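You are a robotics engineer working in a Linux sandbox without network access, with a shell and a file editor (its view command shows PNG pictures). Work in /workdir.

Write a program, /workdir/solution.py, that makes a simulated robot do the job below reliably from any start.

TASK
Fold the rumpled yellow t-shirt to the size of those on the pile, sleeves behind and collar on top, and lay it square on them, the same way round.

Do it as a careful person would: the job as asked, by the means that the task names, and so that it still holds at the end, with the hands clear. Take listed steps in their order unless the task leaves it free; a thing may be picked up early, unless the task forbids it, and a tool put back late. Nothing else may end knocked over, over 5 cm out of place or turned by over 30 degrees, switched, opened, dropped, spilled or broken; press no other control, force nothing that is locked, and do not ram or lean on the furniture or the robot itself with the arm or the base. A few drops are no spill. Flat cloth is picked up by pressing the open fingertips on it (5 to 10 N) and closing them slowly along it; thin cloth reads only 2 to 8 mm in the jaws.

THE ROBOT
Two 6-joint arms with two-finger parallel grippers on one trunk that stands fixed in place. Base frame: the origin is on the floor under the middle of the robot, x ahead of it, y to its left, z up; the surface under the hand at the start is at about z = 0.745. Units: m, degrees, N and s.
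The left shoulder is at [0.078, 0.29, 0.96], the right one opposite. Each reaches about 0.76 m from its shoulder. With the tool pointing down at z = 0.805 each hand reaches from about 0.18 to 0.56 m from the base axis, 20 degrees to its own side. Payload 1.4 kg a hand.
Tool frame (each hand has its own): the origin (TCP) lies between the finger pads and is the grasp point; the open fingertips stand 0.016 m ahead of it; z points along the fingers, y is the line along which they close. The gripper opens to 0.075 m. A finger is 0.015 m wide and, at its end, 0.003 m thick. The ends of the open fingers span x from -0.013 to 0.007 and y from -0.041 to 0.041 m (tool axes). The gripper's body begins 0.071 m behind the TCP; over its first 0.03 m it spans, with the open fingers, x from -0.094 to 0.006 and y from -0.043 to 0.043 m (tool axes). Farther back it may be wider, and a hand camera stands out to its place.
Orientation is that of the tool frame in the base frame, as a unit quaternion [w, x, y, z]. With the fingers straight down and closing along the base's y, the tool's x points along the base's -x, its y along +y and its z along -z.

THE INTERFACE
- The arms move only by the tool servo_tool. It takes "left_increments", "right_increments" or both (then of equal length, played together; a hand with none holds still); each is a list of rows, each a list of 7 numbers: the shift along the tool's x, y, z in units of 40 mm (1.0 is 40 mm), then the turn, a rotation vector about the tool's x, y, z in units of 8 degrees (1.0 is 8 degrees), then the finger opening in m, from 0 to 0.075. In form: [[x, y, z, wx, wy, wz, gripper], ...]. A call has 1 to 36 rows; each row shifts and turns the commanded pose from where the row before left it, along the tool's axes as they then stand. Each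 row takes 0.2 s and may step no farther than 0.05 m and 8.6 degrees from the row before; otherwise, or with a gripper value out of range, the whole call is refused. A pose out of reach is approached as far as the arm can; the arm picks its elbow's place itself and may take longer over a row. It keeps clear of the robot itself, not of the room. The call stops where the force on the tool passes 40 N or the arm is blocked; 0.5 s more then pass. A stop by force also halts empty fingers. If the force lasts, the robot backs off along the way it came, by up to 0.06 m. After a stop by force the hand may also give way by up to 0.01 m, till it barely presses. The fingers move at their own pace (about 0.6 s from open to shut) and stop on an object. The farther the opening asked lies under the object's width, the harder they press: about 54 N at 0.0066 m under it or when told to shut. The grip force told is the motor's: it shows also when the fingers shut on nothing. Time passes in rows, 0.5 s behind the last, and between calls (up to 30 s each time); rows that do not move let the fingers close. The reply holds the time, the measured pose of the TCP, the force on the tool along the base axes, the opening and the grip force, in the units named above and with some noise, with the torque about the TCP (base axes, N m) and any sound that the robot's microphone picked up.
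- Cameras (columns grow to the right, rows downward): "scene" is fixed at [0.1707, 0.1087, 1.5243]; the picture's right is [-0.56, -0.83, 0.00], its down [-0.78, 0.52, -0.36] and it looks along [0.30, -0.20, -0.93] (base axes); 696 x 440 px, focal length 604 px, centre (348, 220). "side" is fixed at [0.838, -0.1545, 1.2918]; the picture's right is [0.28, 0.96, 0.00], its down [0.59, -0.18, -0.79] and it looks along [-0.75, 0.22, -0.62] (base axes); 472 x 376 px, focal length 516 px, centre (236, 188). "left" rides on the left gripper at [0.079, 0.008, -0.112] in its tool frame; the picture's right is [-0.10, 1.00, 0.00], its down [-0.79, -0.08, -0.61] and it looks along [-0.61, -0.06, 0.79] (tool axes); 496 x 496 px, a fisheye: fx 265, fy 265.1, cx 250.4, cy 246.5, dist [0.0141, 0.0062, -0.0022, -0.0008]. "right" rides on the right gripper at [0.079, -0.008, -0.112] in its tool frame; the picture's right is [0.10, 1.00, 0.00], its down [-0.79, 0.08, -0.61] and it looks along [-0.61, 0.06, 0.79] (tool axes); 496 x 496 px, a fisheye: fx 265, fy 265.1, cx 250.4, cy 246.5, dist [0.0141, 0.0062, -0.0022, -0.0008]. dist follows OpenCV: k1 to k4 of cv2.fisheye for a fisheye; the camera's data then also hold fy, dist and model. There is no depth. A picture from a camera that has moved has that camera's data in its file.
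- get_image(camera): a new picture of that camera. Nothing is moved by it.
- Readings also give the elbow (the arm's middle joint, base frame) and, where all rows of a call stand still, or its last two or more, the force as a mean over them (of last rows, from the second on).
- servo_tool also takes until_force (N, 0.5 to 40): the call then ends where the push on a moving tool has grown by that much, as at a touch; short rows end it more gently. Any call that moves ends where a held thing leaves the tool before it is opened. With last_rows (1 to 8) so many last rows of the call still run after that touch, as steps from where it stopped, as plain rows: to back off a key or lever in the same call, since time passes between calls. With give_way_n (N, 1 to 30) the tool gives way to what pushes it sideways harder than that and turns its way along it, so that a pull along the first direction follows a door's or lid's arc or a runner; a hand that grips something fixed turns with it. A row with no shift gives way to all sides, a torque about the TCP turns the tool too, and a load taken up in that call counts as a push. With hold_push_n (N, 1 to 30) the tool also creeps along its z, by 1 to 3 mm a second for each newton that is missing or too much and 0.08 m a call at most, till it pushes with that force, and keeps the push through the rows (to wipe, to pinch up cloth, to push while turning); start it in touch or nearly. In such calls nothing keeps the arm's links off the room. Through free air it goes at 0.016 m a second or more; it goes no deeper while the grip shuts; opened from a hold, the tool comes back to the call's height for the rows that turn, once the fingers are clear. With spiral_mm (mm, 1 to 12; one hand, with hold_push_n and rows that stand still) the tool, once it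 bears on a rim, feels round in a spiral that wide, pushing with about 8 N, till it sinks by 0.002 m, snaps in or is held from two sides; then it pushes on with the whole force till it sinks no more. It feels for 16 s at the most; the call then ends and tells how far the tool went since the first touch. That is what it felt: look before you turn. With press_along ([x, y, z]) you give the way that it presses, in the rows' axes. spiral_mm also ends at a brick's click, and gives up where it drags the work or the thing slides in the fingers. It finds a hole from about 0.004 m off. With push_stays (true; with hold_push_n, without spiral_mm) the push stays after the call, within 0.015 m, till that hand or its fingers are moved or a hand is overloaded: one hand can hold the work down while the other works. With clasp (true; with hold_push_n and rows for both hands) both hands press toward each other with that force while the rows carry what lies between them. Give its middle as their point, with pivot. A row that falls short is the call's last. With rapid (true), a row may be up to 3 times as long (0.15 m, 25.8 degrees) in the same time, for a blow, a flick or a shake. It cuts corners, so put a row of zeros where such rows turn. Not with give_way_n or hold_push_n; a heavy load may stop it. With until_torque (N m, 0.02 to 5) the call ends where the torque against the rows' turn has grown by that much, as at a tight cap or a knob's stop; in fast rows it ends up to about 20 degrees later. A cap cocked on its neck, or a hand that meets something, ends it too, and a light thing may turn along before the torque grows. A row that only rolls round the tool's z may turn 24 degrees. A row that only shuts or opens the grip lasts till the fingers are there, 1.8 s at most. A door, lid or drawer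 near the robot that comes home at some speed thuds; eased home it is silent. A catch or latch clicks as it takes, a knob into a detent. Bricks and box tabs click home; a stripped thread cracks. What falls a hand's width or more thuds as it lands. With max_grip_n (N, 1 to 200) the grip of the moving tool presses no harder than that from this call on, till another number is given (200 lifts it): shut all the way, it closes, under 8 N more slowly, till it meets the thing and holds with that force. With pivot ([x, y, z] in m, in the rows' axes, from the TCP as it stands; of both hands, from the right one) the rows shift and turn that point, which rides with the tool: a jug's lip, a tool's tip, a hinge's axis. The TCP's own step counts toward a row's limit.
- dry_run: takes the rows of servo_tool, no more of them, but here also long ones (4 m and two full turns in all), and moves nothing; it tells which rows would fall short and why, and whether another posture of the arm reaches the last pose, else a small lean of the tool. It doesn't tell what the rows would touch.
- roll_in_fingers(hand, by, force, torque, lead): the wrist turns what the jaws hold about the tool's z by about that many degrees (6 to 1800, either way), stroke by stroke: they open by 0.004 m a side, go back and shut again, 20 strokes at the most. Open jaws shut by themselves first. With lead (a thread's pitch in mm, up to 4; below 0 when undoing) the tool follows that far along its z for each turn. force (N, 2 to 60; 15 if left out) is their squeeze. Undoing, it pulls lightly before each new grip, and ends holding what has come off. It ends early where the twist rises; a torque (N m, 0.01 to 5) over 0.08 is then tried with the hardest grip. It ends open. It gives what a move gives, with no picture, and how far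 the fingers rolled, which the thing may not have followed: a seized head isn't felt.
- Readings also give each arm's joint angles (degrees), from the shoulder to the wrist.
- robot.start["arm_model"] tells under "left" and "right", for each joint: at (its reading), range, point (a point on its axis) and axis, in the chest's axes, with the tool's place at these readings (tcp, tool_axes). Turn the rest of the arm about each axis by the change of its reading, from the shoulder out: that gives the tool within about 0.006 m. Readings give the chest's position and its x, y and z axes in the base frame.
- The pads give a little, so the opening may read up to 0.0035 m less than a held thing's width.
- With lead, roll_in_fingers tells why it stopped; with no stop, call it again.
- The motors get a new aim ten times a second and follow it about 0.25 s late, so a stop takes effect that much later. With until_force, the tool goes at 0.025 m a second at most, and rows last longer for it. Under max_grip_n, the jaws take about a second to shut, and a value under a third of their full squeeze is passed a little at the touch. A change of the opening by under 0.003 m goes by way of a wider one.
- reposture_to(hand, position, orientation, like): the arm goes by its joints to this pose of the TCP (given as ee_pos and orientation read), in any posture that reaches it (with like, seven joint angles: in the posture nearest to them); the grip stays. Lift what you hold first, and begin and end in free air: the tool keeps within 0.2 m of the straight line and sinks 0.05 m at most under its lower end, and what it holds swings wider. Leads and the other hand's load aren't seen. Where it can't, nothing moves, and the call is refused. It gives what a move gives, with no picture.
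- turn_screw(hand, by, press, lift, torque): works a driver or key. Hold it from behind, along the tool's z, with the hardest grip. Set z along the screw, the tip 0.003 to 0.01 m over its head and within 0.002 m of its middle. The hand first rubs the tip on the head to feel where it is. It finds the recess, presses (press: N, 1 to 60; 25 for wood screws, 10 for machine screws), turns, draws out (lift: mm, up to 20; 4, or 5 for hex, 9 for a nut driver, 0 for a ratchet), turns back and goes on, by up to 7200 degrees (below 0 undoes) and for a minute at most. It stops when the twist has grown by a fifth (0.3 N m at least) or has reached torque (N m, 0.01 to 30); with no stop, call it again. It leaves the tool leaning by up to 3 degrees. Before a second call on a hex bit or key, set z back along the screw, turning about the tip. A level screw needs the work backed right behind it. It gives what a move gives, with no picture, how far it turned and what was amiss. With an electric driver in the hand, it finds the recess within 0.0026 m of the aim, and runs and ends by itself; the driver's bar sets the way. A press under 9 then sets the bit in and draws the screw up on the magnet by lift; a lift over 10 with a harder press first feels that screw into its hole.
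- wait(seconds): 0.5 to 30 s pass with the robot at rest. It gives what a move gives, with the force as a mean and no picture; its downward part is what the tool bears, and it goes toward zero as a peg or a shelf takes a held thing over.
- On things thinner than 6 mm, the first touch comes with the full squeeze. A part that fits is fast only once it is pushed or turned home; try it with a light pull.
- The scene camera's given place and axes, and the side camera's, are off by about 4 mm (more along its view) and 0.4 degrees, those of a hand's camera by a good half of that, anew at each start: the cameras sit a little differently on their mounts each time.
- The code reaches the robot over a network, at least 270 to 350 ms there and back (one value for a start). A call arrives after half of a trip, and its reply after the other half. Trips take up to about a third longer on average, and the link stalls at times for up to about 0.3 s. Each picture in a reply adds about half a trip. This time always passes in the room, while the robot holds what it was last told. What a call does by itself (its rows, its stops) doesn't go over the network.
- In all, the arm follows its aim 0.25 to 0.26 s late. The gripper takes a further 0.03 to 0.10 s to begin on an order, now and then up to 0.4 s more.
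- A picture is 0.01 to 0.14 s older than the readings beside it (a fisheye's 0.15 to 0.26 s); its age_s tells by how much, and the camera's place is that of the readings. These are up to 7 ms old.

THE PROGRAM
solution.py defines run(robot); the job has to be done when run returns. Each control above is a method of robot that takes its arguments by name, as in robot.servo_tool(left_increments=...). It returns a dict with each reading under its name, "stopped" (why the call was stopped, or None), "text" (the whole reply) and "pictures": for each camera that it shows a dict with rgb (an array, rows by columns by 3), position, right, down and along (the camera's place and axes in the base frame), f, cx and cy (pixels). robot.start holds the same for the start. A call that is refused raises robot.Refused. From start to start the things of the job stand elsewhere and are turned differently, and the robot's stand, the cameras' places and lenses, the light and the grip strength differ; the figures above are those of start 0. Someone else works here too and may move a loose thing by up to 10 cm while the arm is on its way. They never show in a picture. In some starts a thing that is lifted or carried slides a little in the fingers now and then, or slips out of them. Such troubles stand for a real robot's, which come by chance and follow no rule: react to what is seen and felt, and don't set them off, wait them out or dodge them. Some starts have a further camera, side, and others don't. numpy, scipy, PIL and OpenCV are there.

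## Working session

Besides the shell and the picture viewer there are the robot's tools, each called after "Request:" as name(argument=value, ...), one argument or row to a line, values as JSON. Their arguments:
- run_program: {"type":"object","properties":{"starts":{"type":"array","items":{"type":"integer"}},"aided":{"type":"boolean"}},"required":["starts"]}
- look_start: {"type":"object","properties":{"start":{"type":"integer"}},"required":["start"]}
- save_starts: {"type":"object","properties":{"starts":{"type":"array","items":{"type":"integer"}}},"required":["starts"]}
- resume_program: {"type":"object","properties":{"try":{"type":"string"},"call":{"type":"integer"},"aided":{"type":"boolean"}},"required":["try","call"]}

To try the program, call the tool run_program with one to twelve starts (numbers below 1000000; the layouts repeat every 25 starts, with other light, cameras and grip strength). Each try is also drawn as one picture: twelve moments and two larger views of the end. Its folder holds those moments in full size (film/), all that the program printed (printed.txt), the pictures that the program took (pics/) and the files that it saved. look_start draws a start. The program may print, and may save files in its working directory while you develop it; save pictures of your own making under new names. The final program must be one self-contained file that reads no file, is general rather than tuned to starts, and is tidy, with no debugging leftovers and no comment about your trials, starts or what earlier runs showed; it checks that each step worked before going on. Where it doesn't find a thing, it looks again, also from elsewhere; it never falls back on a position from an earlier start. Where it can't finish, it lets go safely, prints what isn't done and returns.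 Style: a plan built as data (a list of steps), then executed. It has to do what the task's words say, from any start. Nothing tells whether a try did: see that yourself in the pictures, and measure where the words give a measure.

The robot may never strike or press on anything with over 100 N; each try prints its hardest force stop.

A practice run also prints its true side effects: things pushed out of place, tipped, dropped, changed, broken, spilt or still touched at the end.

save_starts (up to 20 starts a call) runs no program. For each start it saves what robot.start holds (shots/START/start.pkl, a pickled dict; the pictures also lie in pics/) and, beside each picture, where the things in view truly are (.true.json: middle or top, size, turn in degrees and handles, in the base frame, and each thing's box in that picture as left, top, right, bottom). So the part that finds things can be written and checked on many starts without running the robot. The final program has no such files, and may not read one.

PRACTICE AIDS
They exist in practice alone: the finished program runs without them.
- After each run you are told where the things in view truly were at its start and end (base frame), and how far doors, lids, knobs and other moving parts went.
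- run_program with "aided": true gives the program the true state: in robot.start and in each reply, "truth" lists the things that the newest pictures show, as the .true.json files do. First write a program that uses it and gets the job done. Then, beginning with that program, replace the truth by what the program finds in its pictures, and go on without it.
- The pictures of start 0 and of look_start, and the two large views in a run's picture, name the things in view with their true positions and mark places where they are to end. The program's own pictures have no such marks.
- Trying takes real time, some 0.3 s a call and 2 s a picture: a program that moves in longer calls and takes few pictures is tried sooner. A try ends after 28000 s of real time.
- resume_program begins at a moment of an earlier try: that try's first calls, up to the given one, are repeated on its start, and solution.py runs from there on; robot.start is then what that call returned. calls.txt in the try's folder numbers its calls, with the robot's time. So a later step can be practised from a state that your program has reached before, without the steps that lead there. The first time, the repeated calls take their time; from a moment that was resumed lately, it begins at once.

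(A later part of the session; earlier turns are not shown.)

```bash
cd /workdir; cat dev/shirt.py
```

```text
from core import *

# Half the flat shirt's outline: (to the side of its middle, down from the top of the collar).
HALF = np.array([(0.0, 0.010), (0.035, 0.008), (0.052, 0.0), (0.135, 0.040), (0.245, 0.106), (0.200, 0.184),
                 (0.160, 0.183), (0.160, 0.425), (0.0, 0.425)])
LENGTH = HALF[-1, 1]


def whole(half):
    return np.vstack([half, half[-2:0:-1] * [-1, 1]])


OUTLINE = whole(HALF)
TAPERED = whole(np.array([*HALF[:7], (0.09, LENGTH), HALF[8]]))     # with the hem's corners folded in


@dataclass
class Frame:
    """Where a garment lies: the top of its collar, and the heading from hem to collar."""
    top: np.ndarray
    head: float

    @property
    def up(self):
        return direction(self.head)

    @property
    def left(self):
        return across(self.up)

    def place(self, side, down):
        return self.top + np.multiply.outer(side, self.left) - np.multiply.outer(down, self.up)

    def measure(self, xy):
        return (xy - self.top) @ self.left, (self.top - xy) @ self.up

    def patch(self, side, first, last):
        """The cells up to so far to either side, between two levels."""
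        return fill(self.place(np.array([side, side, -side, -side]), np.array([first, last, last, first])))


def fill(polygon):
    canvas = np.zeros(SHAPE, np.uint8)
    cv2.fillPoly(canvas, [np.round(to_cell(polygon) * 16).astype(np.int32)], 1, shift=4)
    return canvas > 0


def signed_distance(mask):
    inside = mask.astype(np.uint8)
    return CELL * (cv2.distanceTransform(1 - inside, cv2.DIST_L2, 5) - cv2.distanceTransform(inside, cv2.DIST_L2, 5))


def along_outline(polygon, gap=0.008):
    ends = np.roll(polygon, -1, 0)
    return np.vstack([np.linspace(a, b, max(int(np.linalg.norm(b - a) / gap), 1), endpoint=False) for a, b in zip(polygon, ends)])


def area(mask):
    return np.count_nonzero(mask) * CELL ** 2


def overlap(a, b):
    return np.count_nonzero(a & b) / max(np.count_nonzero(a | b), 1)


def fit_outline(mask, outline, heads=range(0, 360, 30)):
    """An outline laid on the mask: the share that they have in common, and its frame."""
    distance, rim, middle = signed_distance(mask), along_outline(outline), cells_of(mask).mean(0)

    def misfit(x):
        return sample(distance, to_cell(Frame(x[:2], x[2]).place(*rim.T)))

    fits = []
    for head in heads:
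        x = least_squares(misfit, np.r_[middle + outline[:, 1].max() / 2 * direction(head), head],
                          slope_of(misfit, [0.002, 0.002, 0.5]), loss="cauchy", f_scale=0.008,
                          x_scale=[1, 1, 250], max_nfev=25).x
        frame = Frame(x[:2], wrap(x[2]))
        fits.append((overlap(fill(frame.place(*outline.T)), mask), frame))
    return max(fits, key=lambda fit: fit[0])


def folded_outline(width, length):
    """The outline of a shirt folded to this size."""
    side = width / 2
    return whole(np.array([*HALF[:3], (side, np.interp(side, *HALF[2:4].T)), (side, length), (0.0, length)]))


def fit_pile(views, outline, heads=range(0, 360, 90)):
    """The outline laid over what shows red and off what shows bare: the share that agrees, and its frame."""
    red = largest(morph(np.any([view.red for view in views], 0), cv2.MORPH_OPEN, 0.004))
    if area(red) < 0.01:
        return 0.0, None
    bare = np.any([view.wood | view.blue for view in views], 0)
    evidence = cv2.GaussianBlur(red.astype(np.float32) - bare, (0, 0), 1.5)
    home = Frame(np.array([0.5, 0.0]), 0.0)
    points = np.transpose(home.measure(cells_of(fill(home.place(*outline.T)))))[::3]
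    middle, axis = cells_of(red).mean(0), cv2.minAreaRect(cells_of(red).astype(np.float32))[2]

    def frame(x):
        return Frame(x[:2] + points[:, 1].mean() * direction(x[2]), wrap(x[2]))

    fits = []
    for head in heads:
        x = np.r_[middle, axis + head]
        fits.append(minimize(lambda v: -sample(evidence, to_cell(frame(v).place(*points.T))).mean(), x, method="Nelder-Mead",
                             options=dict(initial_simplex=np.vstack([x, x + np.diag([0.01, 0.01, 5.0])]), maxfev=120)))
    log('   pile fits', [(round(-f.fun, 3), round(wrap(f.x[2]))) for f in fits])  #dbg
    # The neckline is a faint sign, so in a near tie the collar is taken to lie away from the robot.
    best = min(fits, key=lambda fit: fit.fun - 0.01 * direction(fit.x[2])[0])
    return -best.fun, frame(best.x)


CENTRE = np.array([0.0, 0.2])


def cut(polygon, normal, offset):
    """The part of a polygon on the near side of a line."""
    beyond, kept = polygon @ normal - offset, []
    for a, b, from_a, from_b in zip(polygon, np.roll(polygon, -1, 0), beyond, np.roll(beyond, -1)):
        if from_a <= 0:
            kept.append(a)
        if from_a * from_b < 0:
            kept.append(a + (b - a) * from_a / (from_a - from_b))
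    return np.array(kept).reshape(-1, 2)


@dataclass
class Lie:
    """A shirt that lies flat but for one fold: all beyond a line is turned over."""
    frame: Frame
    way: float          # heading of the line's normal, in the shirt's own measures
    offset: float       # from the shirt's centre to the line

    def _line(self):
        normal = direction(self.way)
        return normal, self.offset + CENTRE @ normal

    def beyond(self, points):
        normal, offset = self._line()
        return points @ normal - offset

    def place(self, points):
        shift = 2 * np.multiply.outer(np.maximum(self.beyond(points), 0.0), direction(self.way))
        return self.frame.place(*(points - shift).T)

    def parts(self):
        normal, offset = self._line()
        return [self.place(part) for part in (cut(OUTLINE, normal, offset), cut(OUTLINE, -normal, -offset)) if len(part) > 2]

    def shape(self, shrink=1):
        canvas = np.zeros((SHAPE[0] // shrink, SHAPE[1] // shrink), np.uint8)
        for part in self.parts():
            cv2.fillPoly(canvas, [np.round(to_cell(part) * 16 / shrink).astype(np.int32)], 1, shift=4)
        return canvas > 0

    def single(self, point):
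        """Whether this point of the shirt lies neither on nor under another part of it."""
        twin = point - 2 * self.beyond(point) * direction(self.way)
        return cv2.pointPolygonTest(OUTLINE.astype(np.float32), tuple(map(float, twin)), True) < -0.01


def fit_folded(mask):
    """The once-folded shirt that best explains the mask, after the share that they have in common."""
    coarse, middle, count = mask[::2, ::2], cells_of(mask).mean(0), np.count_nonzero(mask)
    heads, guesses = np.arange(0, 360, 10), []
    turns = np.array([[direction(-h), across(direction(-h))] for h in heads])
    home = Frame(np.array([0.7, 0.05]), 0.0)
    for way in range(0, 360, 15):
        for offset in np.arange(0.0, 0.26, 0.025):
            points = CORNER - np.argwhere(Lie(home, way, offset).shape(5)) * 5 * CELL
            centre, size = points.mean(0), 25 * len(points) * 0.93
            placed = middle + np.einsum("hij,pj->hpi", turns, points[::3] - centre)
            common = sample(mask.astype(np.float32), to_cell(placed)).mean(1) * size
            best = np.argmax(common)
            guesses.append((common[best] / (size + count - common[best]),
                            [*(middle + turns[best] @ (home.top - centre)), heads[best], way, offset]))
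    guesses.sort(key=lambda guess: -guess[0])

    def lie(x):
        return Lie(Frame(np.array(x[:2]), wrap(x[2])), x[3], x[4])

    seeds, fits = [], []
    for _, x in guesses:
        marks = lie(x).place(OUTLINE)
        if len(seeds) < 10 and all(np.abs(marks - other).max() > 0.07 for other in seeds):
            seeds.append(marks)
            simplex = np.vstack([x, x + np.diag([0.012, 0.012, 4.0, 7.0, 0.012])])
            fit = minimize(lambda v: -overlap(lie(v).shape(2), coarse), x, method="Nelder-Mead",
                           options=dict(initial_simplex=simplex, maxfev=160))
            fits.append((-fit.fun, lie(fit.x)))
    return max(fits, key=lambda fit: fit[0])


@dataclass
class Edge:
    """A place on the cloth's outline, and the way from there into the cloth."""
    xy: np.ndarray
    inward: np.ndarray


def around(cells, xy, radius):
    return cells[np.linalg.norm(cells - xy, axis=1) < radius]


def tip_near(mask, guess, inward, radius=0.075):
    """The cloth's outermost place near the guess; None if it has no free end there."""
    cells = around(cells_of(mask), guess, radius)
    if len(cells) < 60:
        return None
    depth = (cells - guess) @ inward
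    tip = cells[depth < depth.min() + 0.005].mean(0) - 0.003 * inward
    return Edge(tip, inward) if np.linalg.norm(tip - guess) < radius - 0.015 else None


def tips(mask):
    """The cloth's outermost places, all round."""
    cells, found = cells_of(mask), []
    for head in range(0, 360, 10):
        tip = cells[np.argmax(cells @ direction(head))]
        if all(np.linalg.norm(tip - other.xy) > 0.03 for other in found):
            found.append(Edge(tip, unit(around(cells, tip, 0.05).mean(0) - tip)))
    return found


def free_ends(mask, lie):
    """The hem's corners and the cuffs that lie free, by name and side."""
    model, ends = cells_of(lie.shape()), {}
    for name, (side, down), slack in (("hem", HALF[7], 0.035), ("cuff", 0.65 * HALF[4] + 0.35 * HALF[5], 0.06)):
        for sign in (1, -1):
            point = np.array([sign * side, down])
            guess = lie.place(point)
            near = around(model, guess, 0.05)
            if len(near) * CELL ** 2 < 0.005 and (lie.single(point) or abs(lie.beyond(point)) < slack):
                tip = tip_near(mask, guess, unit(near.mean(0) - guess), 0.04 + slack)
                if tip:
                    ends[name, sign] = tip
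    return ends


def hem_corners(mask, a, b):
    """The hem's corners near these places, left and right as seen toward the collar; none if they aren't a hem's."""
    cells = around(cells_of(mask), (a + b) / 2, 0.12)
    if len(cells) < 1000:
        return []
    up = across(unit(b - a))
    if (cells.mean(0) - (a + b) / 2) @ up < 0:
        a, b, up = b, a, -up
    corners = [tip_near(mask, xy, unit(up - sign * across(up))) for xy, sign in ((a, 1), (b, -1))]
    return corners if all(corners) and 0.25 < np.linalg.norm(corners[0].xy - corners[1].xy) < 0.37 else []


def rim(mask, start, way):
    """The cloth's last place along a line."""
    cells = cells_of(mask) - start
    along = cells[abs(cells @ across(way)) < 0.005] @ way
    if not len(along):
        raise Trouble("an edge of the shirt is not where it should be")
    return start + along.max() * way


def print_mask(views):
    """Dark patches wholly within the yellow, from the view that shows most of them."""
    patches = [morph(view.brown & ndimage.binary_fill_holes(view.yellow), cv2.MORPH_OPEN, 0.004) for view in views]
    return max(patches, key=np.count_nonzero)
```

```bash
cd /workdir; sed -n 1,420p dev/job.py
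```

```text
from shirt import *
import dbg  #dbg

# ---------------------------------------------------------------- movements

SIDE = {"left": 1, "right": -1}
FAST = 0.10                 # metres a row in free air
PILE_TOP = TABLE + 0.042
PILE_SIZE = (0.184, 0.224)  # width and length of a folded shirt
FOLDED = folded_outline(*PILE_SIZE)
TIME_LIMIT = 900.0

PARK = {"left": To([0.17, 0.47, 1.02], tool(35, 15), 0.0), "right": To([0.17, -0.47, 1.02], tool(-35, 15), 0.0)}
LOOK = {"left": To([0.37, 0.37, 1.10], tool(-30, 22, -60), 0.0), "right": To([0.37, -0.16, 1.10], tool(30, 22, 60), 0.0)}
ASIDE = {"left": To([0.22, 0.40, 1.05], tool(20, 15, -50)), "right": To([0.22, -0.40, 1.05], tool(-20, 15, 50))}
OVER_PILE = [{**LOOK, "right": To([0.38, -0.27, 1.10], tool(15, 24, -100), 0.0)},
             {**LOOK, "right": To([0.38, -0.27, 1.10], tool(-15, 24, 100), 0.0)}]
SIGHTS = [
    LOOK,
    {"left": To([0.25, 0.26, 0.96], tool(-60, 15)), "right": To([0.30, -0.28, 0.96], tool(60, 15))},
    {"left": To([0.55, 0.20, 0.92], tool(-15, 20, -30)), "right": To([0.53, -0.12, 0.92], tool(20, 20, 30))},
    {"left": To([0.36, 0.16, 0.96], tool(0, 10, 20)), "right": To([0.30, -0.08, 0.90], tool(10, 5, -10))},
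]


@dataclass
class Grip:
    """How one hand is to pinch an edge."""
    edge: Edge
    heads: tuple            # the tool leans toward one of these headings, rather the first, and closes across it
    lean: float = 0.0       # degrees at least
    depth: float = 0.028    # how far into the cloth the pinch reaches
    opening: float = 0.04
    scoop: float = 0.0      # degrees by which the outer finger is tipped down
    z: float = TABLE


@dataclass
class Line:
    """Where the two hands stand: their middle, and the heading from the right one to the left."""
    middle: tuple
    head: float = 90.0

    def ends(self, width):
        return {h: np.array(self.middle) + s * width / 2 * direction(self.head) for h, s in SIDE.items()}


@dataclass
class Lay:
    """The shirt hangs from both hands at one line and is drawn out over the table to another."""
    name: str
    hang: Line
    end: Line
    heads: tuple            # of the left and the right tool at the end
    width: float
    length: float


def tips_at(r, xy, z, grip=None):
    return To(at(xy, z) - TIP * r[:, 2], r, grip)


def fingertips(arm):
    p, r = arm.pose()
    return p + TIP * r[:, 2]


def end_grip(edge, depth=0.018, z=TABLE):
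    """A pinch across a tip of the cloth."""
    return Grip(edge, tuple(sorted((heading(edge.inward), heading(-edge.inward)), key=abs)), 0, depth, 0.05, z=z)


def corner_grip(edge, twist):
    """A pinch along the diagonal of one of the hem's corners."""
    return Grip(edge, (heading(edge.inward) + twist, heading(edge.inward) - twist), 12, 0.032, 0.045)


def tool_choices(arm, xy, heads, lean=0.0):
    """Tool axes that reach this place of the table with both fingertips level, the best first."""
    bearing, reach = arm.bearing(xy), arm.reach(xy)
    options, given = [], []
    for off in range(-112, 113, 4):
        facing = np.cos(np.radians(off))
        pitches = [p for p in np.arange(lean, 47, 2) if reach + 0.043 * (facing - 1) - 0.0047 * p * facing < 0.455]
        off_trunk = abs(np.cos(np.radians(bearing + off))) <= np.interp(xy[0], [0.21, 0.29], [0.25, 1.0])
        if pitches and off_trunk:
            astray = min(abs(wrap(bearing + off - head)) + 25 * rank for rank, head in enumerate(heads))
            options.append((astray + 0.6 * pitches[0] + 0.12 * abs(off + 30 * SIDE[arm.name]), bearing + off, pitches[0]))
    for _, head, pitch in sorted(options):
        if all(abs(head - other) > 14 for other in given):
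            to = tips_at(tool(head, pitch), xy, TABLE + 0.03)
            p, r = arm.true_chain(arm.posture(to.p, to.r))[:2]
            if np.linalg.norm(p - to.p) < 0.002 and np.linalg.norm(turn_between(r, to.r)) < 0.06:
                given.append(head)
                log('   axes', arm.name, np.round(xy, 3), 'wanted', np.round(wrap(np.array(heads))), 'got', round(head), pitch)  #dbg
                yield to.r


def best_tool(arm, xy, heads, lean=0.0):
    return next(tool_choices(arm, xy, heads, lean), tool(arm.bearing(xy), 46))


def hanging(arm, xy, z):
    """The hand holds something up high, its camera to the outside."""
    pitch = np.interp(arm.reach(xy), [0.2, 0.7], [51, 85]) + (z - 1.2) * 100
    roll = np.interp(arm.reach(xy), [0.25, 0.4], [0, -60 * SIDE[arm.name]])
    return tips_at(tool(0.9 * arm.bearing(xy), min(pitch, 88), roll), xy, z)


def carrying(arms, frame, down, z, half):
    """Both hands hold one edge of the folded shirt, across the frame, leaning toward each other."""
    poses = {}
    for h, s in SIDE.items():
        xy = frame.place(s * half, down)
        bearing, reach = arms[h].bearing(xy), arms[h].reach(xy)
        head = np.clip(wrap(frame.head - s * 85 - bearing), *np.interp(reach, [0.42, 0.62], [100, 20]) * np.array([-1, 1])) + bearing
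        pitch = np.interp(reach, [0.5, 0.7], [24, 51]) + (z - 0.8) * np.interp(reach, [0.3, 0.6], [-40, 60])
        forward = np.radians(np.interp(z, [0.8, 1.0], [0, 22]) * np.interp(reach, [0.35, 0.55], [1, 0]))
        poses[h] = tips_at(turn(forward * np.cross(at(direction(bearing), 0.0), UP)) @ tool(head, pitch), xy, z)
    return poses


def shake(poses, stroke):
    down = Leg({h: To(np.array(to.p) - stroke * UP) for h, to in poses.items()}, 0.14)
    return [down, Leg(poses, 0.14)] * 2


def pinch_legs(arms, grips, axes):
    """Come down astride the edge, press on it and close along the table."""
    stages = [{} for _ in range(5)]
    for h, grip in grips.items():
        way = at(grip.edge.inward, 0.0)
        r = turn(np.radians(grip.scoop) * np.cross(way, UP)) @ axes[h]
        span, slant = grip.opening * abs(r[:, 1] @ way), grip.opening / 2 * abs(r[2, 1]) * UP
        touch = at(grip.edge.xy, grip.z) + (grip.depth - span / 2) * way + slant - TIP * r[:, 2]
        sink = np.interp(arms[h].reach(touch), [0.22, 0.55], [0.008, 0.016])
        # A pressing arm gives way outward from its shoulder, so the push is aimed back by as much.
        pressed = touch - sink * UP - 0.75 * sink * at(direction(arms[h].bearing(touch)), 0.0)
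        poses = [To(touch + 0.07 * UP, r, grip.opening), To(touch + 0.06 * UP, r), To(touch + 0.012 * UP, r),
                 To(pressed, r), To(pressed + 0.25 * span * way - slant + 0.001 * UP, r, 0.0)]
        for stage, pose in zip(stages, poses):
            stage[h] = pose
    return [Leg(stages[0], FAST), Leg(stages[1]), Leg(stages[2]), Leg(stages[3], rows=2), Leg(stages[4], rows=4)]


def release_legs(ends, z, sweep, opening=0.035):
    """Let go at each hand's (axes, place, way), stroke the freed end flat along the way, and rise."""
    def stage(along, height, grip=None):
        return {h: tips_at(r, xy + along * way, z + height, grip) for h, (r, xy, way) in ends.items()}

    return [Leg(stage(0.008, 0.004, opening), rows=3), Leg(stage(0.008 + sweep, 0.002), 0.02), Leg(stage(0.014 + sweep, 0.075))]


def fold_legs(arms, ends, height, z, sweep):
    """Carry what is pinched over in an arc to each hand's (axes, place), and let it go there."""
    starts = {h: (arms[h].aim()[1], fingertips(arms[h])[:2]) for h in ends}
    legs, count = [], 6 if height < 0.1 else 8
    for share in np.arange(1, count + 1) / count:
        along = 0.3 * (1 - np.cos(np.pi * share)) + 0.4 * share
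        level = TABLE + (z - TABLE) * share + height * np.sin(np.pi * share)
        legs.append(Leg({h: tips_at(turn(share * turn_between(r, ends[h][0])) @ r, xy + (ends[h][1] - xy) * along, level)
                         for h, (r, xy) in starts.items()}, 0.035))
    return legs + release_legs({h: (r, xy, unit(xy - starts[h][1])) for h, (r, xy) in ends.items()}, z, sweep)


# ---------------------------------------------------------------- the job

class Unfinished(Exception):
    """The job cannot be brought to its end."""


class Job:
    def __init__(self, robot):
        self.body = Body(robot)
        self.arms, self.move = self.body.arms, self.body.move
        self.grain = self.pile = self.views = self.mask = self.frame = None
        self.moves = []         # the unfolding moves made so far
        self.put_down = {}      # where each hand let go at the end of the last one
        self.missed = []        # where pinches have failed since then

    # ---- looking

    def hand_view(self, hand, z):
        """A hand camera's view, set right by the grain of the table where that shows."""
        picture = self.body.picture(hand)
        found = match_grain(View(picture), self.grain, 1.4)
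        return View(moved(picture, found[0]) if found else picture, z)

    def survey(self, z=TABLE + 0.003):
        """Find the shirt, from all three cameras; if it doesn't show, from elsewhere."""
        for sight in [LOOK, *OVER_PILE, *SIGHTS[1:]]:
            self.move(Leg(sight, FAST), Leg({}, rows=2))
            self.views = [View(self.body.picture("scene"), z)] + [self.hand_view(h, z) for h in HANDS]
            self.mask = shirt_mask(self.views)
            dbg.truth(); save('survey', dbg.draw(self.views, self.mask)); dbg.state(self)  #dbg
            if area(self.mask) > 0.008:
                return
        raise Unfinished("the yellow shirt is nowhere to be seen")

    def calibrate(self):
        """Learn how the arms truly stand, by matching the table's grain between the cameras."""
        self.move(Leg(PARK, FAST))
        self.grain = View(self.body.picture("scene")).grain()
        learnt = dict.fromkeys(HANDS, 0)
        for sight in SIGHTS:
            self.move(Leg(sight, FAST), Leg({}, rows=2))
            for h, arm in self.arms.items():
                view = View(self.body.picture(h))
                found = match_grain(view, self.grain, 3.5 if learnt[h] else 8.4)
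                if found:
                    learnt[h] += arm.learn(view.picture["position"], *found)
        for h in HANDS:
            if not learnt[h]:
                print(f"The {h} arm could not be calibrated and goes by its readings.")

    def look_at_pile(self, z, sights=OVER_PILE):
        views = []
        for sight in sights:
            self.move(Leg(sight, FAST), Leg({}, rows=2))
            views.append(self.hand_view("right", z))
        return views

    def find_pile(self):
        for sights in (OVER_PILE, SIGHTS):
            views = self.look_at_pile(PILE_TOP - 0.007, sights)
            share, frame = fit_pile(views, FOLDED)
            log('pile', share, frame, ST.get('pile')); save('pile', dbg.draw(views, fill(frame.place(*FOLDED.T)) if frame else None))  #dbg
            if share > 0.8:
                self.pile = frame
                return
        raise Unfinished("the pile is nowhere to be seen")

    # ---- holding

    def holds(self, hand):
        return self.arms[hand].grip < 0.001 and self.arms[hand].width > 0.0008

    def reach_for(self, grips):
        """The legs that make these pinches; None if the arms cannot."""
        choices = {h: tool_choices(self.arms[h], g.edge.xy + g.depth / 2 * g.edge.inward, g.heads, g.lean)
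                   for h, g in grips.items()}
        axes, short = {}, list(grips)
        # A dry run goes by the fingers as they stand.
        if any(self.arms[h].grip < g.opening for h, g in grips.items()):
            self.move(Leg({h: To(grip=g.opening + 0.006) for h, g in grips.items()}, rows=2))
        for _ in range(6):
            axes.update({h: next(choices[h], None) for h in short if h in grips})
            if any(r is None for r in axes.values()):
                break
            legs = pinch_legs(self.arms, grips, axes)
            short = self.body.falling_short(*legs)
            if not short:
                return legs
        return None

    def pinch(self, grips, legs=None):
        """Take hold; a hand that comes up empty tries again a little deeper in the cloth."""
        for _ in range(3):
            legs = legs or self.reach_for(grips)
            if not legs:
                raise Trouble("the place to pinch is out of reach")
            try:
                self.move(*legs)
                grips = {h: replace(g, depth=g.depth + 0.012) for h, g in grips.items() if not self.holds(h)}
            except Trouble as trouble:
                print(f"A pinch was cut short: {trouble}")
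            if not grips:
                return
            log('REPINCH', list(grips))  #dbg
            self.rise(grips)
            legs = None
        raise Trouble("the fingers did not get hold of the cloth")

    def rise(self, hands):
        """Open these hands where they are, and lift them off."""
        self.move(Leg({h: To(self.arms[h].pose()[0] + 0.008 * UP, grip=0.045) for h in hands}, rows=3),
                  Leg({h: To(self.arms[h].pose()[0] + 0.12 * UP) for h in hands}))
        self.body.settle()

    def carry(self, *legs):
        """Move with cloth in hand, and make sure that it is still there."""
        hands = [h for h in HANDS if self.holds(h)]
        self.move(*legs)
        if not all(self.holds(h) for h in hands):
            raise Trouble("the cloth slipped out of the fingers")

    def let_go(self):
        """Put down whatever the hands hold, and bring them into free air."""
        for _ in range(3):
            try:
                low = [h for h in HANDS if fingertips(self.arms[h])[2] < PILE_TOP + 0.06]
                if low:
                    self.rise(low)
                self.body.settle()
                if any(self.holds(h) for h in HANDS):
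                    places = Line((0.40, 0.15)).ends(0.26)
                    self.move(Leg({h: hanging(self.arms[h], xy, 1.2) for h, xy in places.items()}, 0.07),
                              Leg({h: tips_at(tool(0, 15), xy, TABLE + 0.05) for h, xy in places.items()}, 0.06),
                              Leg({h: To(grip=0.05) for h in HANDS}))
                self.move(Leg(LOOK, 0.07))
                return
            except Trouble as trouble:
                print(f"While letting go: {trouble}")

    # ---- unfolding

    def room(self):
        """How far to the left the work has to move to keep off the pile."""
        return float(np.clip(self.pile.place(*FOLDED.T)[:, 1].max() + 0.14, 0.0, 0.10))

    def hem_lay(self, name):
        shift = self.room()
        course = {"away": (Line((0.21, 0.14 + shift)), Line((0.645, 0.075 + 0.3 * shift), 80), (-38, 35)),
                  "toward": (Line((0.697, 0.12 + 0.3 * shift), 86), Line((0.272, 0.13 + shift)), (-92, 92)),
                  "aside": (Line((0.57, 0.30), 42), Line((0.42, -0.025 + shift), 12), (-55, 90))}[name]
        return Lay(name, *course, 0.297, 0.42)

    def spread_lay(self, name, width, length):
        y = max(0.12, width / 2 - 0.09) + self.room()
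        return Lay(name, Line((0.69, y - 0.02)), Line((0.30, y)), (-92, 92), width, length)

    def hem_moves(self, corners, face_up):
        """Ways to turn the shirt over by its hem; the last only serves to change hands."""
        if len(corners) == 2:
            keeps = dict(zip(HANDS, corners if face_up else corners[::-1]))
            for name, edges in (("away" if face_up else "toward", keeps), ("aside", dict(zip(HANDS[::-1], keeps.values())))):
                if edges["left"].xy[1] > edges["right"].xy[1] - 0.09:
                    twist = 90 if face_up == (name == "aside") else -90
                    yield {h: corner_grip(edge, SIDE[h] * twist) for h, edge in edges.items()}, self.hem_lay(name)

    def pair_moves(self, name, a, b, width, length):
        """Ways to spread the shirt between two of its ends."""
        for left, right in sorted([(a, b), (b, a)], key=lambda pair: -pair[0].xy[1]):
            if left.xy[1] > right.xy[1] - 0.09:
                yield {"left": end_grip(left), "right": end_grip(right)}, self.spread_lay(name, width, length)

    def free_ends(self):
        """The hem's corners and the cuffs, where the shirt lies open enough to tell them."""
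        if area(self.mask) < 0.088:
            return {}
        flat, frame = fit_outline(self.mask, OUTLINE)
        share, lie = max((flat + 0.03, Lie(frame, 0.0, 1.0)), fit_folded(self.mask), key=lambda fit: fit[0])
        ends = free_ends(self.mask, lie) if share > 0.86 else {}
        log('   fit', round(share, 2), round(area(self.mask), 3), round(lie.frame.head), round(lie.way), round(lie.offset, 2), {k: e.xy.round(3).tolist() for k, e in ends.items()}, round(area(print_mask(self.views)) * 1e4))  #dbg
        return ends

    def unfolding_moves(self):
        """What could be done with the shirt as it lies, as grips and a lay, the most useful first."""
        last = self.moves[-1] if self.moves else None
        if last == "aside":
            yield from self.hem_moves(hem_corners(self.mask, *self.put_down.values()), True)
        ends = self.free_ends() if "string" in self.moves[-8:] or len(self.moves) < 8 else {}
        if ("hem", 1) in ends and ("hem", -1) in ends:
            corners = hem_corners(self.mask, ends["hem", 1].xy, ends["hem", -1].xy)
            yield from self.hem_moves(corners, area(print_mask(self.views)) > 0.0004)
        if ("cuff", 1) in ends and ("cuff", -1) in ends and last != "cuffs":
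            yield from self.pair_moves("cuffs", ends["cuff", 1], ends["cuff", -1], 0.43, 0.37)
        for sign in (1, -1):
            if ("hem", sign) in ends and ("cuff", sign) in ends and "side" not in self.moves[-2:]:
                yield from self.pair_moves("side", ends["hem", sign], ends["cuff", sign], 0.30, 0.44)
        outer = tips(self.mask)
        if self.moves[-2:] == ["string"] * 2:
            pair = max(combinations(outer, 2), key=lambda pair: np.linalg.norm(pair[0].xy - pair[1].xy))
            length = np.linalg.norm(pair[0].xy - pair[1].xy)
            log('   string', round(length, 3))  #dbg
            if length > (0.43 if self.moves[-5:] == ["string"] * 5 else 0.455):
                yield from self.pair_moves("diagonal", *pair, max(length - 0.025, 0.46), 0.37)
        origin = self.put_down.get("left") if last == "string" else None
        origin = cells_of(self.mask).mean(0) if origin is None else origin
        outer.sort(key=lambda tip: -np.linalg.norm(tip.xy - origin))
        heap = np.linalg.norm(outer[0].xy - cells_of(self.mask).mean(0)) < 0.15
        for hand in HANDS:
            for tip in [*ends.values(), *outer[:10]]:
                on_pile = fill(self.pile.place(*FOLDED.T))[tuple(to_cell(tip.xy + 0.02 * tip.inward).astype(int)[::-1])]
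                yield {hand: end_grip(tip, 0.03 if heap else 0.018, PILE_TOP if on_pile else TABLE)}, None

    def string_out(self, hand):
        """Shake the shirt out from the one hand that holds it, and draw it out along the table."""
        other, shift = HANDS[hand == "left"], self.room()
        top, end = np.array([0.53, -0.09 + shift]), np.array([0.32, 0.42 + shift] if hand == "left" else [0.38, 0.15])
        high = {hand: To(at(top, 1.28), tool(self.arms[hand].bearing(top), 88))}
        r, way = tool(self.arms[hand].bearing(end) * 0.5, 5), unit(end - top)
        self.carry(Leg({hand: To(self.arms[hand].pose()[0] + 0.10 * UP), other: ASIDE[other]}, 0.07), Leg(high, 0.07),
                   *shake(high, 0.08), Leg({hand: tips_at(r, end - 0.05 * way, TABLE + 0.07)}, 0.06),
                   Leg({hand: tips_at(r, end, TABLE + 0.02)}))
        self.move(*release_legs({hand: (r, end, way)}, TABLE + 0.02, 0.012, 0.05))
        self.put_down = {hand: end}

    def lay(self, lay):
        """Shake the shirt out between both hands, and lay it down."""
        def held(line, height):
            return {h: hanging(self.arms[h], xy, TABLE + lay.length + height) for h, xy in line.ends(lay.width).items()}

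        ends = lay.end.ends(lay.width - 0.012)
        back = across(direction(lay.end.head))
        back *= np.sign(back @ np.subtract(lay.hang.middle, lay.end.middle))
        inward = {h: unit(back - s * direction(lay.end.head)) for h, s in SIDE.items()}
        axes = {h: best_tool(self.arms[h], ends[h] - 0.02 * back, (head,), 10) for h, head in zip(HANDS, lay.heads)}
        high = held(Line((0.47, 0.13)), 0.07)
        self.carry(Leg({h: To(self.arms[h].pose()[0] + 0.08 * UP) for h in HANDS}, 0.06), Leg(high, 0.07), *shake(high, 0.06),
                   Leg(held(lay.hang, 0.03), 0.05), Leg(held(lay.hang, 0.02), rows=2))
        self.move(Leg(held(lay.hang, -0.01)),
                  Leg({h: tips_at(axes[h], xy + 0.07 * back, TABLE + 0.03) for h, xy in lay.end.ends(lay.width).items()}, 0.05),
                  Leg({h: tips_at(axes[h], ends[h], TABLE + 0.012) for h in HANDS}, 0.025),
                  *release_legs({h: (axes[h], ends[h], unit(-back - inward[h])) for h in HANDS}, TABLE + 0.012, 0.02))
        self.put_down = {h: ends[h] - 0.025 * inward[h] for h in HANDS}

    def lies_ready(self):
        """Whether the shirt's body lies flat and face down, its collar toward the robot."""
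        if area(self.mask) < 0.11:
            return False
        share, f = fit_outline(self.mask, OUTLINE)
        wanted, self.frame = fill(f.place(*OUTLINE.T)), f
        chest, skirt = (overlap(self.mask & part, wanted & part) for part in (f.patch(0.14, -0.08, 0.23), f.patch(0.3, 0.23, 0.5)))
        log('   flat', round(share, 3), round(chest, 3), round(skirt, 3), round(area(self.mask), 3), f, round(area(print_mask(self.views)) * 1e4))  #dbg
        return (share > 0.86 and chest > 0.95 and skirt > 0.92 and area(print_mask(self.views)) < 0.0004
                and abs(wrap(f.head - 168)) < 16 and 0.205 < f.top[0] < 0.29)

    def lay_out(self):
        self.survey()
```

```bash
cd /workdir; sed -n 420,600p dev/job.py; cat dev/dbg.py; cat dev/lg.sh; cat dev/zoom.py; cat dev/surv.py; cat dev/grips.py; ls runs
```

```text
        self.survey()
        while not self.lies_ready():
            if self.body.time > TIME_LIMIT:
                raise Unfinished("the shirt did not come to lie flat in time")
            for grips, lay in self.unfolding_moves():
                log('MOVE?', lay.name if lay else 'string', {h: g.edge.xy.round(3).tolist() for h, g in grips.items()})  #dbg
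                places = [grip.edge.xy for grip in grips.values()]
                legs = all(np.linalg.norm(xy - old) > 0.02 for xy in places for old in self.missed) and self.reach_for(grips)
                if legs:
                    break
            else:
                raise Unfinished("no end of the shirt can be reached")
            self.missed = self.missed[-2:] + places
            self.pinch(grips, legs)
            self.missed = []
            self.moves.append("dropped")
            if lay:
                self.lay(lay)
            else:
                self.string_out(*grips)
            self.moves[-1] = lay.name if lay else "string"
            self.survey()
        self.moves.append("folded")

    # ---- folding; the shirt's collar is toward the robot, so each hand works at the side opposite in sign

    def refit(self, outline, z, least, failure):
        """Look at the shirt and make sure that it has this outline."""
        self.survey(z)
        share, self.frame = fit_outline(self.mask, outline, [self.frame.head])
        log('   refit', round(share, 3), self.frame)  #dbg
        if share < least:
            raise Trouble(failure)

    def fold_in(self, hand, down, to_down, slack, height, z, sweep):
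        """Fold this hand's edge of the shirt over, about the line where the folded shirt is to end."""
        f, arm, inward = self.frame, self.arms[hand], SIDE[hand] * self.frame.left
        edge = rim(self.mask, f.place(0.0, down), -inward)
        self.pinch({hand: Grip(Edge(edge, inward), (f.head + 180,))})
        to = f.place(-SIDE[hand] * (PILE_SIZE[0] - abs(f.measure(edge)[0]) + 0.014 + slack), to_down)
        axes = best_tool(arm, to + 0.03 * inward, (f.head + 180,))
        self.move(*fold_legs(self.arms, {hand: (axes, to)}, height, z, sweep), Leg({hand: LOOK[hand]}, FAST))

    def fold_hem_corners(self):
        f = self.frame
        for h, s in SIDE.items():
            down = f.measure(rim(self.mask, f.place(-s * 0.125, 0.3), -f.up))[1] - 0.025
            self.fold_in(h, down, down + 0.006, 0.010, 0.033, TABLE + 0.012, 0.035)
        self.refit(TAPERED, TABLE + 0.005, 0.80, "the hem's corners did not stay folded in")

    def fold_sleeves(self):
        f = self.frame
        side, down = f.measure(cells_of(self.mask))
        for h, s in SIDE.items():
            out = -s * side[abs(down - 0.135) < 0.01]
            self.fold_in(h, 0.135, 0.13, 0.02, 0.55 * (out.max() - PILE_SIZE[0] / 2) + 0.005, TABLE + 0.017 - 0.003 * s, 0.05)
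        self.refit(folded_outline(PILE_SIZE[0], LENGTH), TABLE + 0.010, 0.80, "the sleeves did not stay folded in")

    def fold_in_half(self):
        f, grips = self.frame, {}
        for h, s in SIDE.items():
            corner = tip_near(self.mask, f.place(-s * 0.088, LENGTH), unit(f.up + s * f.left))
            if not corner:
                raise Trouble("a corner of the hem is not where it should be")
            grips[h] = Grip(corner, (f.head + 180 - s * 45,), 25, 0.05, 0.06)
        self.pinch(grips)
        dbg.peek(self, 'grip', HANDS)  #dbg
        half = np.linalg.norm(fingertips(self.arms["left"]) - fingertips(self.arms["right"])) / 2 + 0.002
        log('   half', half)  #dbg
        ends = {h: (tool(f.head + 180 - s * 100, 32), f.place(-s * half, 0.048)) for h, s in SIDE.items()}
        self.move(*fold_legs(self.arms, ends, 0.13, TABLE + 0.022, 0.028))
        self.refit(FOLDED, TABLE + 0.012, 0.74, "the shirt did not stay folded in half")
        dbg.peek(self, 'package', ('side',))  #dbg

    def stack(self):
        """Lift the folded shirt by its collar end, and turn it over onto the pile."""
        if ST.get('variant') == 'A': return self.stack_a()  #dbg
        f, half = self.frame, 0.07
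        length = f.measure(rim(self.mask, f.place(0.0, 0.1), -f.up))[1]
        self.pinch({h: Grip(Edge(rim(self.mask, f.place(-s * half, 0.1), f.up), -f.up), (f.head + 180 - s * 90,), 24, 0.05, 0.064, 6)
                    for h, s in SIDE.items()})
        dbg.peek(self, 'grip', HANDS)  #dbg
        turned = Frame(f.place(0.0, length), wrap(f.head + 180))
        half += 0.002

        def over(frame, down, z):
            return carrying(self.arms, frame, down, z, half)

        self.carry(Leg(over(turned, length - 0.06, 0.86)), Leg(over(turned, 0.06, 0.96)), Leg(over(turned, 0.06, 1.06)))
        dbg.peek(self, 'hang', ('side', 'left'))  #dbg
        g = self.pile
        self.carry(Leg(over(g, 0.17, 1.06)), Leg(over(g, 0.235, 1.04), 0.02), Leg({}, rows=2))
        dbg.peek(self, 'above', ('scene', 'left', 'right'))  #dbg
        end = over(g, 0.035, PILE_TOP + 0.018)
        self.move(Leg(over(g, 0.235, PILE_TOP + 0.19), 0.02), Leg(over(g, 0.08, PILE_TOP + 0.055), 0.025), Leg(end, 0.02),
                  *release_legs({h: (end[h].r, g.place(s * half, 0.035), g.up) for h, s in SIDE.items()}, PILE_TOP + 0.02, 0.025, 0.05))

    def stack_a(self):  #dbg
        f, half = self.frame, 0.072  #dbg
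        self.pinch({h: Grip(Edge(rim(self.mask, f.place(-s * half, 0.1), -f.up), f.up), (f.head + 180 - s * 90,), 24, 0.04, 0.06) for h, s in SIDE.items()})  #dbg
        turned = Frame(f.place(0.0, 0.224), wrap(f.head + 180)); g = self.pile  #dbg
        over = lambda frame, down, z: carrying(self.arms, frame, down, z, half + 0.002)  #dbg
        self.carry(Leg(over(turned, 0.05, 0.86)), Leg(over(turned, 0.14, 0.97)), Leg(over(turned, 0.14, 1.06)))  #dbg
        dbg.peek(self, 'hang', ('side', 'left'))  #dbg
        self.carry(Leg(over(g, 0.07, 1.06)), Leg(over(g, -0.005, 1.03), 0.02), Leg({}, rows=2))  #dbg
        dbg.peek(self, 'above', ('scene', 'left', 'right'))  #dbg
        end = over(g, 0.2, PILE_TOP + 0.018)  #dbg
        self.move(Leg(over(g, -0.005, PILE_TOP + 0.2), 0.02), Leg(over(g, 0.155, PILE_TOP + 0.06), 0.025), Leg(end, 0.02),  #dbg
                  *release_legs({h: (end[h].r, g.place(s * half, 0.2), -g.up) for h, s in SIDE.items()}, PILE_TOP + 0.02, 0.02, 0.05))  #dbg

    def check(self):
        """Measure the shirt against the pile."""
        views = self.look_at_pile(PILE_TOP + 0.012)
        mask = shirt_mask(views)
        save('end', dbg.draw(views, mask, self.pile.place(*FOLDED.T))); save('end_right', views[0].picture['rgb']); dbg.truth()  #dbg
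        self.move(Leg(PARK, FAST))
        dbg.peek(self, 'end', ('scene', 'side'))  #dbg
        side, down = self.pile.measure(cells_of(mask))
        log('END', np.percentile(side, [0.3, 99.7]).round(3), np.percentile(down, [0.3, 99.7]).round(3), overlap(mask, fill(self.pile.place(*FOLDED.T))))  #dbg


@dataclass
class Step:
    """One step of the plan, and the step to go back to if it goes wrong."""
    what: str
    do: object
    fall_back: object = None


PLAN = [
    Step("calibrate the arms", Job.calibrate),
    Step("find the pile", Job.find_pile),
    Step("lay the shirt out flat, face down", Job.lay_out),
    Step("fold the hem's corners in", Job.fold_hem_corners, Job.lay_out),
    Step("fold the sleeves in", Job.fold_sleeves, Job.lay_out),
    Step("fold the hem up to the collar", Job.fold_in_half, Job.lay_out),
    Step("look at the pile again", Job.find_pile),
    Step("turn the shirt over onto the pile", Job.stack, Job.lay_out),
    Step("check the result", Job.check, Job.lay_out),
]


def run(robot, job=None, index=0):
    job = job or Job(robot)
    while index < len(PLAN):
        step = PLAN[index]
        log('STEP', step.what, job.body.time)  #dbg
        try:
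            if job.body.time > TIME_LIMIT + 200:
                raise Unfinished("the time is up")
            step.do(job)
            index += 1
        except (Trouble, robot.Refused) as trouble:
            print(f"Could not {step.what}: {trouble}. Trying again.")
            log('TROUBLE', trouble)  #dbg
            job.let_go()
            if step.fall_back and ST.get('once'): return  #dbg
            if step.fall_back:
                index = [other.do for other in PLAN].index(step.fall_back)
        except Unfinished as reason:
            job.let_go()
            print(f"Stopped, as {reason}. Not done: " + "; ".join(other.what for other in PLAN[index:]) + ".")
            return
    print("The shirt lies folded on the pile.")
import time,pickle,os,re
import numpy as np,cv2
T0=time.time(); ST={'t':0,'n':0,'truth':None,'calls':0,'on':os.getcwd().startswith('/workdir/runs')}
def log(*a):
    if ST['on']:
        with open('log.txt','a') as f: print(*a,file=f)
    elif ST.get('verbose',True): print(*a)
def start_number():
    m=re.search(r'start(\d+)',os.getcwd()); return int(m.group(1)) if m else 0
def save(name,rgb):
    ST['n']+=1
    if ST['on']: cv2.imwrite(f'd{ST["n"]:03d}_{name}.jpg',np.ascontiguousarray(rgb[...,::-1]),[1,92])
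    log('saved',ST['n'],name)
def keep(body,reply,plan=None,picture=None,camera=None):
    ST['calls']+=1
    for t in reply.get('truth',[]) or []:
        if 'yellow' in t['name']: ST['truth']=t
        if 'red' in t['name']: ST['pile']=t
    if plan is not None:
        s=f"#{ST['calls']} [{time.time()-T0:.0f}s cpu{time.process_time():.1f} t={reply['time_s']}] n={len(plan)}"
        for h in plan[-1]:
            a=body.arms[h]; p=a.pose()[0]
            s+=f" | {h[0]} {p.round(3).tolist()} e{((p-a.aim()[0])*1000).round().astype(int).tolist()} F{a.force.round().astype(int).tolist()} w{a.width*1000:.1f}"
        log(s)
        ex=[x for x in reply['text'].split('\n') if not x.startswith(('left_','right_','time_s','chest','left joints','right joints','stops so far'))]
        if ex: log('   TXT',ex)
    else:
        if ST['on']: pickle.dump(dict(camera=camera,picture=picture,truth=ST['truth'],angles={h:a.angles for h,a in body.arms.items()},errors={h:a.errors for h,a in body.arms.items()},width={h:a.width for h,a in body.arms.items()}),open(f"p{ST['calls']:03d}.pkl",'wb'))
        log(f"#{ST['calls']} pic {camera}")
def truth():
    t=ST['truth']
    if t: log('   truth',t['own_corners'],'neck',t['neck'],'open',t['lies_open'],'top',t['top_z'])
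    return t

def restore(body_cls,robot,src,call):
    b=body_cls.__new__(body_cls); b.robot=robot
    b.arms,ST['truth'],ST['pile']=pickle.load(open(f'/workdir/runs/{src}/s{call:03d}.pkl','rb')); ST['calls']=call
    return b

def draw(views, mask=None, marks=()):
    from core import SHAPE,morph,to_cell
    num = np.zeros(SHAPE+(3,), np.float32); den = np.zeros(SHAPE, np.float32)+1e-9
    for v in views:
        w = ((0.001/np.maximum(v.blur, 0.001))**4*v.inside*np.where(morph(v.yellow|v.wood|v.red, cv2.MORPH_CLOSE, 0.016), 1, 1e-4)).astype(np.float32)
        num += w[..., None]*v.rgb; den += w
    im = (num/den[..., None]).astype(np.uint8)
    if mask is not None:
        cv2.drawContours(im, cv2.findContours(morph(mask,cv2.MORPH_DILATE,0.002).astype(np.uint8), cv2.RETR_EXTERNAL, cv2.CHAIN_APPROX_NONE)[0], -1, (0, 255, 255), 1)
    t = ST['truth']
    if t:
        for i, c in enumerate(t['own_corners']+[t['neck']]):
            cv2.circle(im, tuple(int(v) for v in to_cell(c)), 2, [(255,0,0),(255,0,0),(0,0,255),(0,0,255),(255,0,255)][i], -1)
    for m in marks: cv2.drawMarker(im, tuple(int(v) for v in to_cell(m)), (0,255,0), cv2.MARKER_CROSS, 9)
    return im
def peek(job,name,cams=('side',)):
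    for cam in cams:
        if cam in job.body.robot.start['pictures'] or cam!='side': save(name+'_'+cam, job.body.picture(cam)['rgb'])
    truth()
def state(job):
    """everything needed to go on from this call"""
    if ST['on']:
        d={k:v for k,v in vars(job).items() if k not in('body','arms','move','views')}
        d['arms']={h:vars(a) for h,a in job.arms.items()}; d['time']=job.body.time; d['pics']=[(v.picture,v.z) for v in job.views or []]
        d['frame']=job.frame and (job.frame.top,job.frame.head); d['pile']=job.pile and (job.pile.top,job.pile.head)
        pickle.dump((d,ST['truth'],ST.get('pile')),open(f"j{ST['calls']:03d}.pkl",'wb')); log('STATE',ST['calls'])
def revive(job_cls,robot,src,call):
    import core,shirt
    d,ST['truth'],ST['pile']=pickle.load(open(f'/workdir/runs/{src}/j{call:03d}.pkl','rb')); ST['calls']=call
    b=core.Body.__new__(core.Body); b.robot=robot; b.adrift=set(); b.time=d.pop('time'); b.arms={}
    for h,v in d.pop('arms').items():
        b.arms[h]=core.Arm.__new__(core.Arm); vars(b.arms[h]).update(v)
    j=job_cls.__new__(job_cls); j.views=[core.View(*p) for p in d.pop('pics')]; vars(j).update(d)
    j.frame=j.frame and shirt.Frame(*j.frame); j.pile=j.pile and shirt.Frame(*j.pile)
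    j.body=b; j.arms=b.arms; j.move=b.move
    return j
#!/bin/bash
run=$1; shift
for s in "$@"; do echo "=== $s"; grep -E "MOVE\?|fit |flat |TROUBLE|TXT|string|REPINCH|saved|END|half" runs/${run}_start$s/log.txt | grep -v STEP | sed -e 's/np.float64//g' -e 's/saved \([0-9]*\) \(.*\)/[\1]/' -e 's/Frame(top=array//' -e 's/\(\.[0-9][0-9][0-9]\)[0-9]*/\1/g' -e "s/'//g" | cut -c1-${W:-150} | tr '\n' ' ' | sed -e 's/ \[\([0-9]*\)\] /\n[\1] /g' -e 's/  */ /g'; echo; done
"""zoom.py run:start:k ... : fine top views (1 mm) of survey k, from each camera"""
import sys,core
from job import *
from load import surveys
def fine(p,box,res=0.001,z=TABLE+0.006):
    xs=np.arange(box[1],box[0],-res); ys=np.arange(box[3],box[2],-res)
    g=np.stack([*np.meshgrid(xs,ys,indexing='ij'),np.full((len(xs),len(ys)),z)],-1)
    return cv2.remap(np.ascontiguousarray(p['rgb']),project(p,g).astype(np.float32),None,cv2.INTER_CUBIC)
if __name__=='__main__':
  rows=[]
  for a in sys.argv[1:]:
    r,s,k=a.split(':'); ps=list(surveys(f'{r}_start{s}'))[int(k)-2][1]
    rows.append(np.hstack([fine(p['picture'],(0.24,0.6,-0.09,0.46)) for p in ps]))
  cv2.imwrite('/workdir/pics/v.jpg',np.vstack(rows)[...,::-1],[1,92])
"""surv.py run starts... : one row of surveys per start"""
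import sys,glob,cv2,numpy as np,os
run=sys.argv[1]; sel=os.environ.get('SEL','*'); last=int(os.environ.get('LAST',99)); sc=float(os.environ.get('SC',1.0))
dirs=[f'/workdir/runs/{run}_start{s}' for s in sys.argv[2:]] or sorted(glob.glob(f'/workdir/runs/{run}_*'))
box=eval(os.environ.get('BOX','(70,370,40,410)'))
rows=[]
for d in dirs:
    ims=[]
    for f in sorted(glob.glob(d+f'/d{sel}.jpg'))[-last:]:
        im=cv2.imread(f)
        if im.shape[:2]==(380,570): im=im[box[0]:box[1],box[2]:box[3]]
        else: im=cv2.resize(im,(box[3]-box[2],box[1]-box[0]),interpolation=cv2.INTER_AREA)
        im=cv2.resize(im,None,fx=sc,fy=sc,interpolation=cv2.INTER_AREA if sc<1 else cv2.INTER_CUBIC)
        lab=d.split('start')[-1]+' '+os.path.basename(f)[1:-4]
        cv2.putText(im,lab,(3,14),0,0.45,(0,0,0),3); cv2.putText(im,lab,(3,14),0,0.45,(0,255,0),1)
        ims.append(im)
    if ims: rows.append(ims)
cols=int(os.environ.get('COLS',0))
if cols:
    flat=[i for r in rows for i in r]; rows=[flat[i:i+cols] for i in range(0,len(flat),cols)]
n=max(map(len,rows))
cv2.imwrite('/workdir/pics/v.jpg',np.vstack([np.hstack(r+[np.zeros_like(r[0])]*(n-len(r))) for r in rows]),[1,90])
import re,sys,glob,numpy as np
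for d in sorted(sum((glob.glob(f'/workdir/runs/{r}_*') for r in sys.argv[1:]),[])):
    L=open(d+'/log.txt').read().split('\n'); T=None; out=[]; mv=None; k=0
    for i,l in enumerate(L):
        m=re.match(r'   truth (\[\[.*\]\]) neck (\[.*?\]) open ([\d.]+)',l)
        if m: T=np.array(eval(m.group(1))+[eval(m.group(2))]); op=m.group(3)
        m=re.match(r'saved (\d+) survey',l)
        if m: k=int(m.group(1)); out.append(f'\n  [{k}] open {op}')
        m=re.match(r'MOVE\? (\w+) (\{.*\})',l)
        if m: mv=(m.group(1),eval(m.group(2)))
        if mv and re.match(r'#\d+ \[',l) and re.search(r'n=(\d+)',l) and int(re.search(r'n=(\d+)',l).group(1))>8:
            s=mv[0]
            for h,xy in mv[1].items():
                w=re.search(r'\| '+h[0]+r' .*? w([\d.]+)',l)
                dd=np.linalg.norm(T[:,:2]-xy,axis=1)
                s+=f" {h[0]} w{w.group(1) if w else '?'} ("+' '.join(f'{n}{x*100:.0f}' for n,x in zip(('H','h','C','c','N'),dd) if x<0.075)+')'
            out.append(s); mv=None
    print(d.split('/')[-1],' '.join(out).replace('\n  ','|'))
002_start0
004_start0
004_start1
004_start6
004_start7
005_start0
005_start1
005_start10
005_start11
005_start2
005_start3
005_start4
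005_start5
005_start6
005_start7
005_start8
005_start9
006_start0
007_start0
007_start1
007_start10
007_start5
007_start6
007_start7
008_start25
008_start26
008_start30
008_start31
008_start32
008_start35
009_start0
010_start26
011_start26
012_start0
013_start26
014_start26
015_start0
016_start26
017_start26
018_start0
019_start25
019_start26
019_start27
019_start30
019_start31
019_start32
020_start0
021_start26
022_start26
022_start53
022_start54
022_start58
022_start59
022_start60
```

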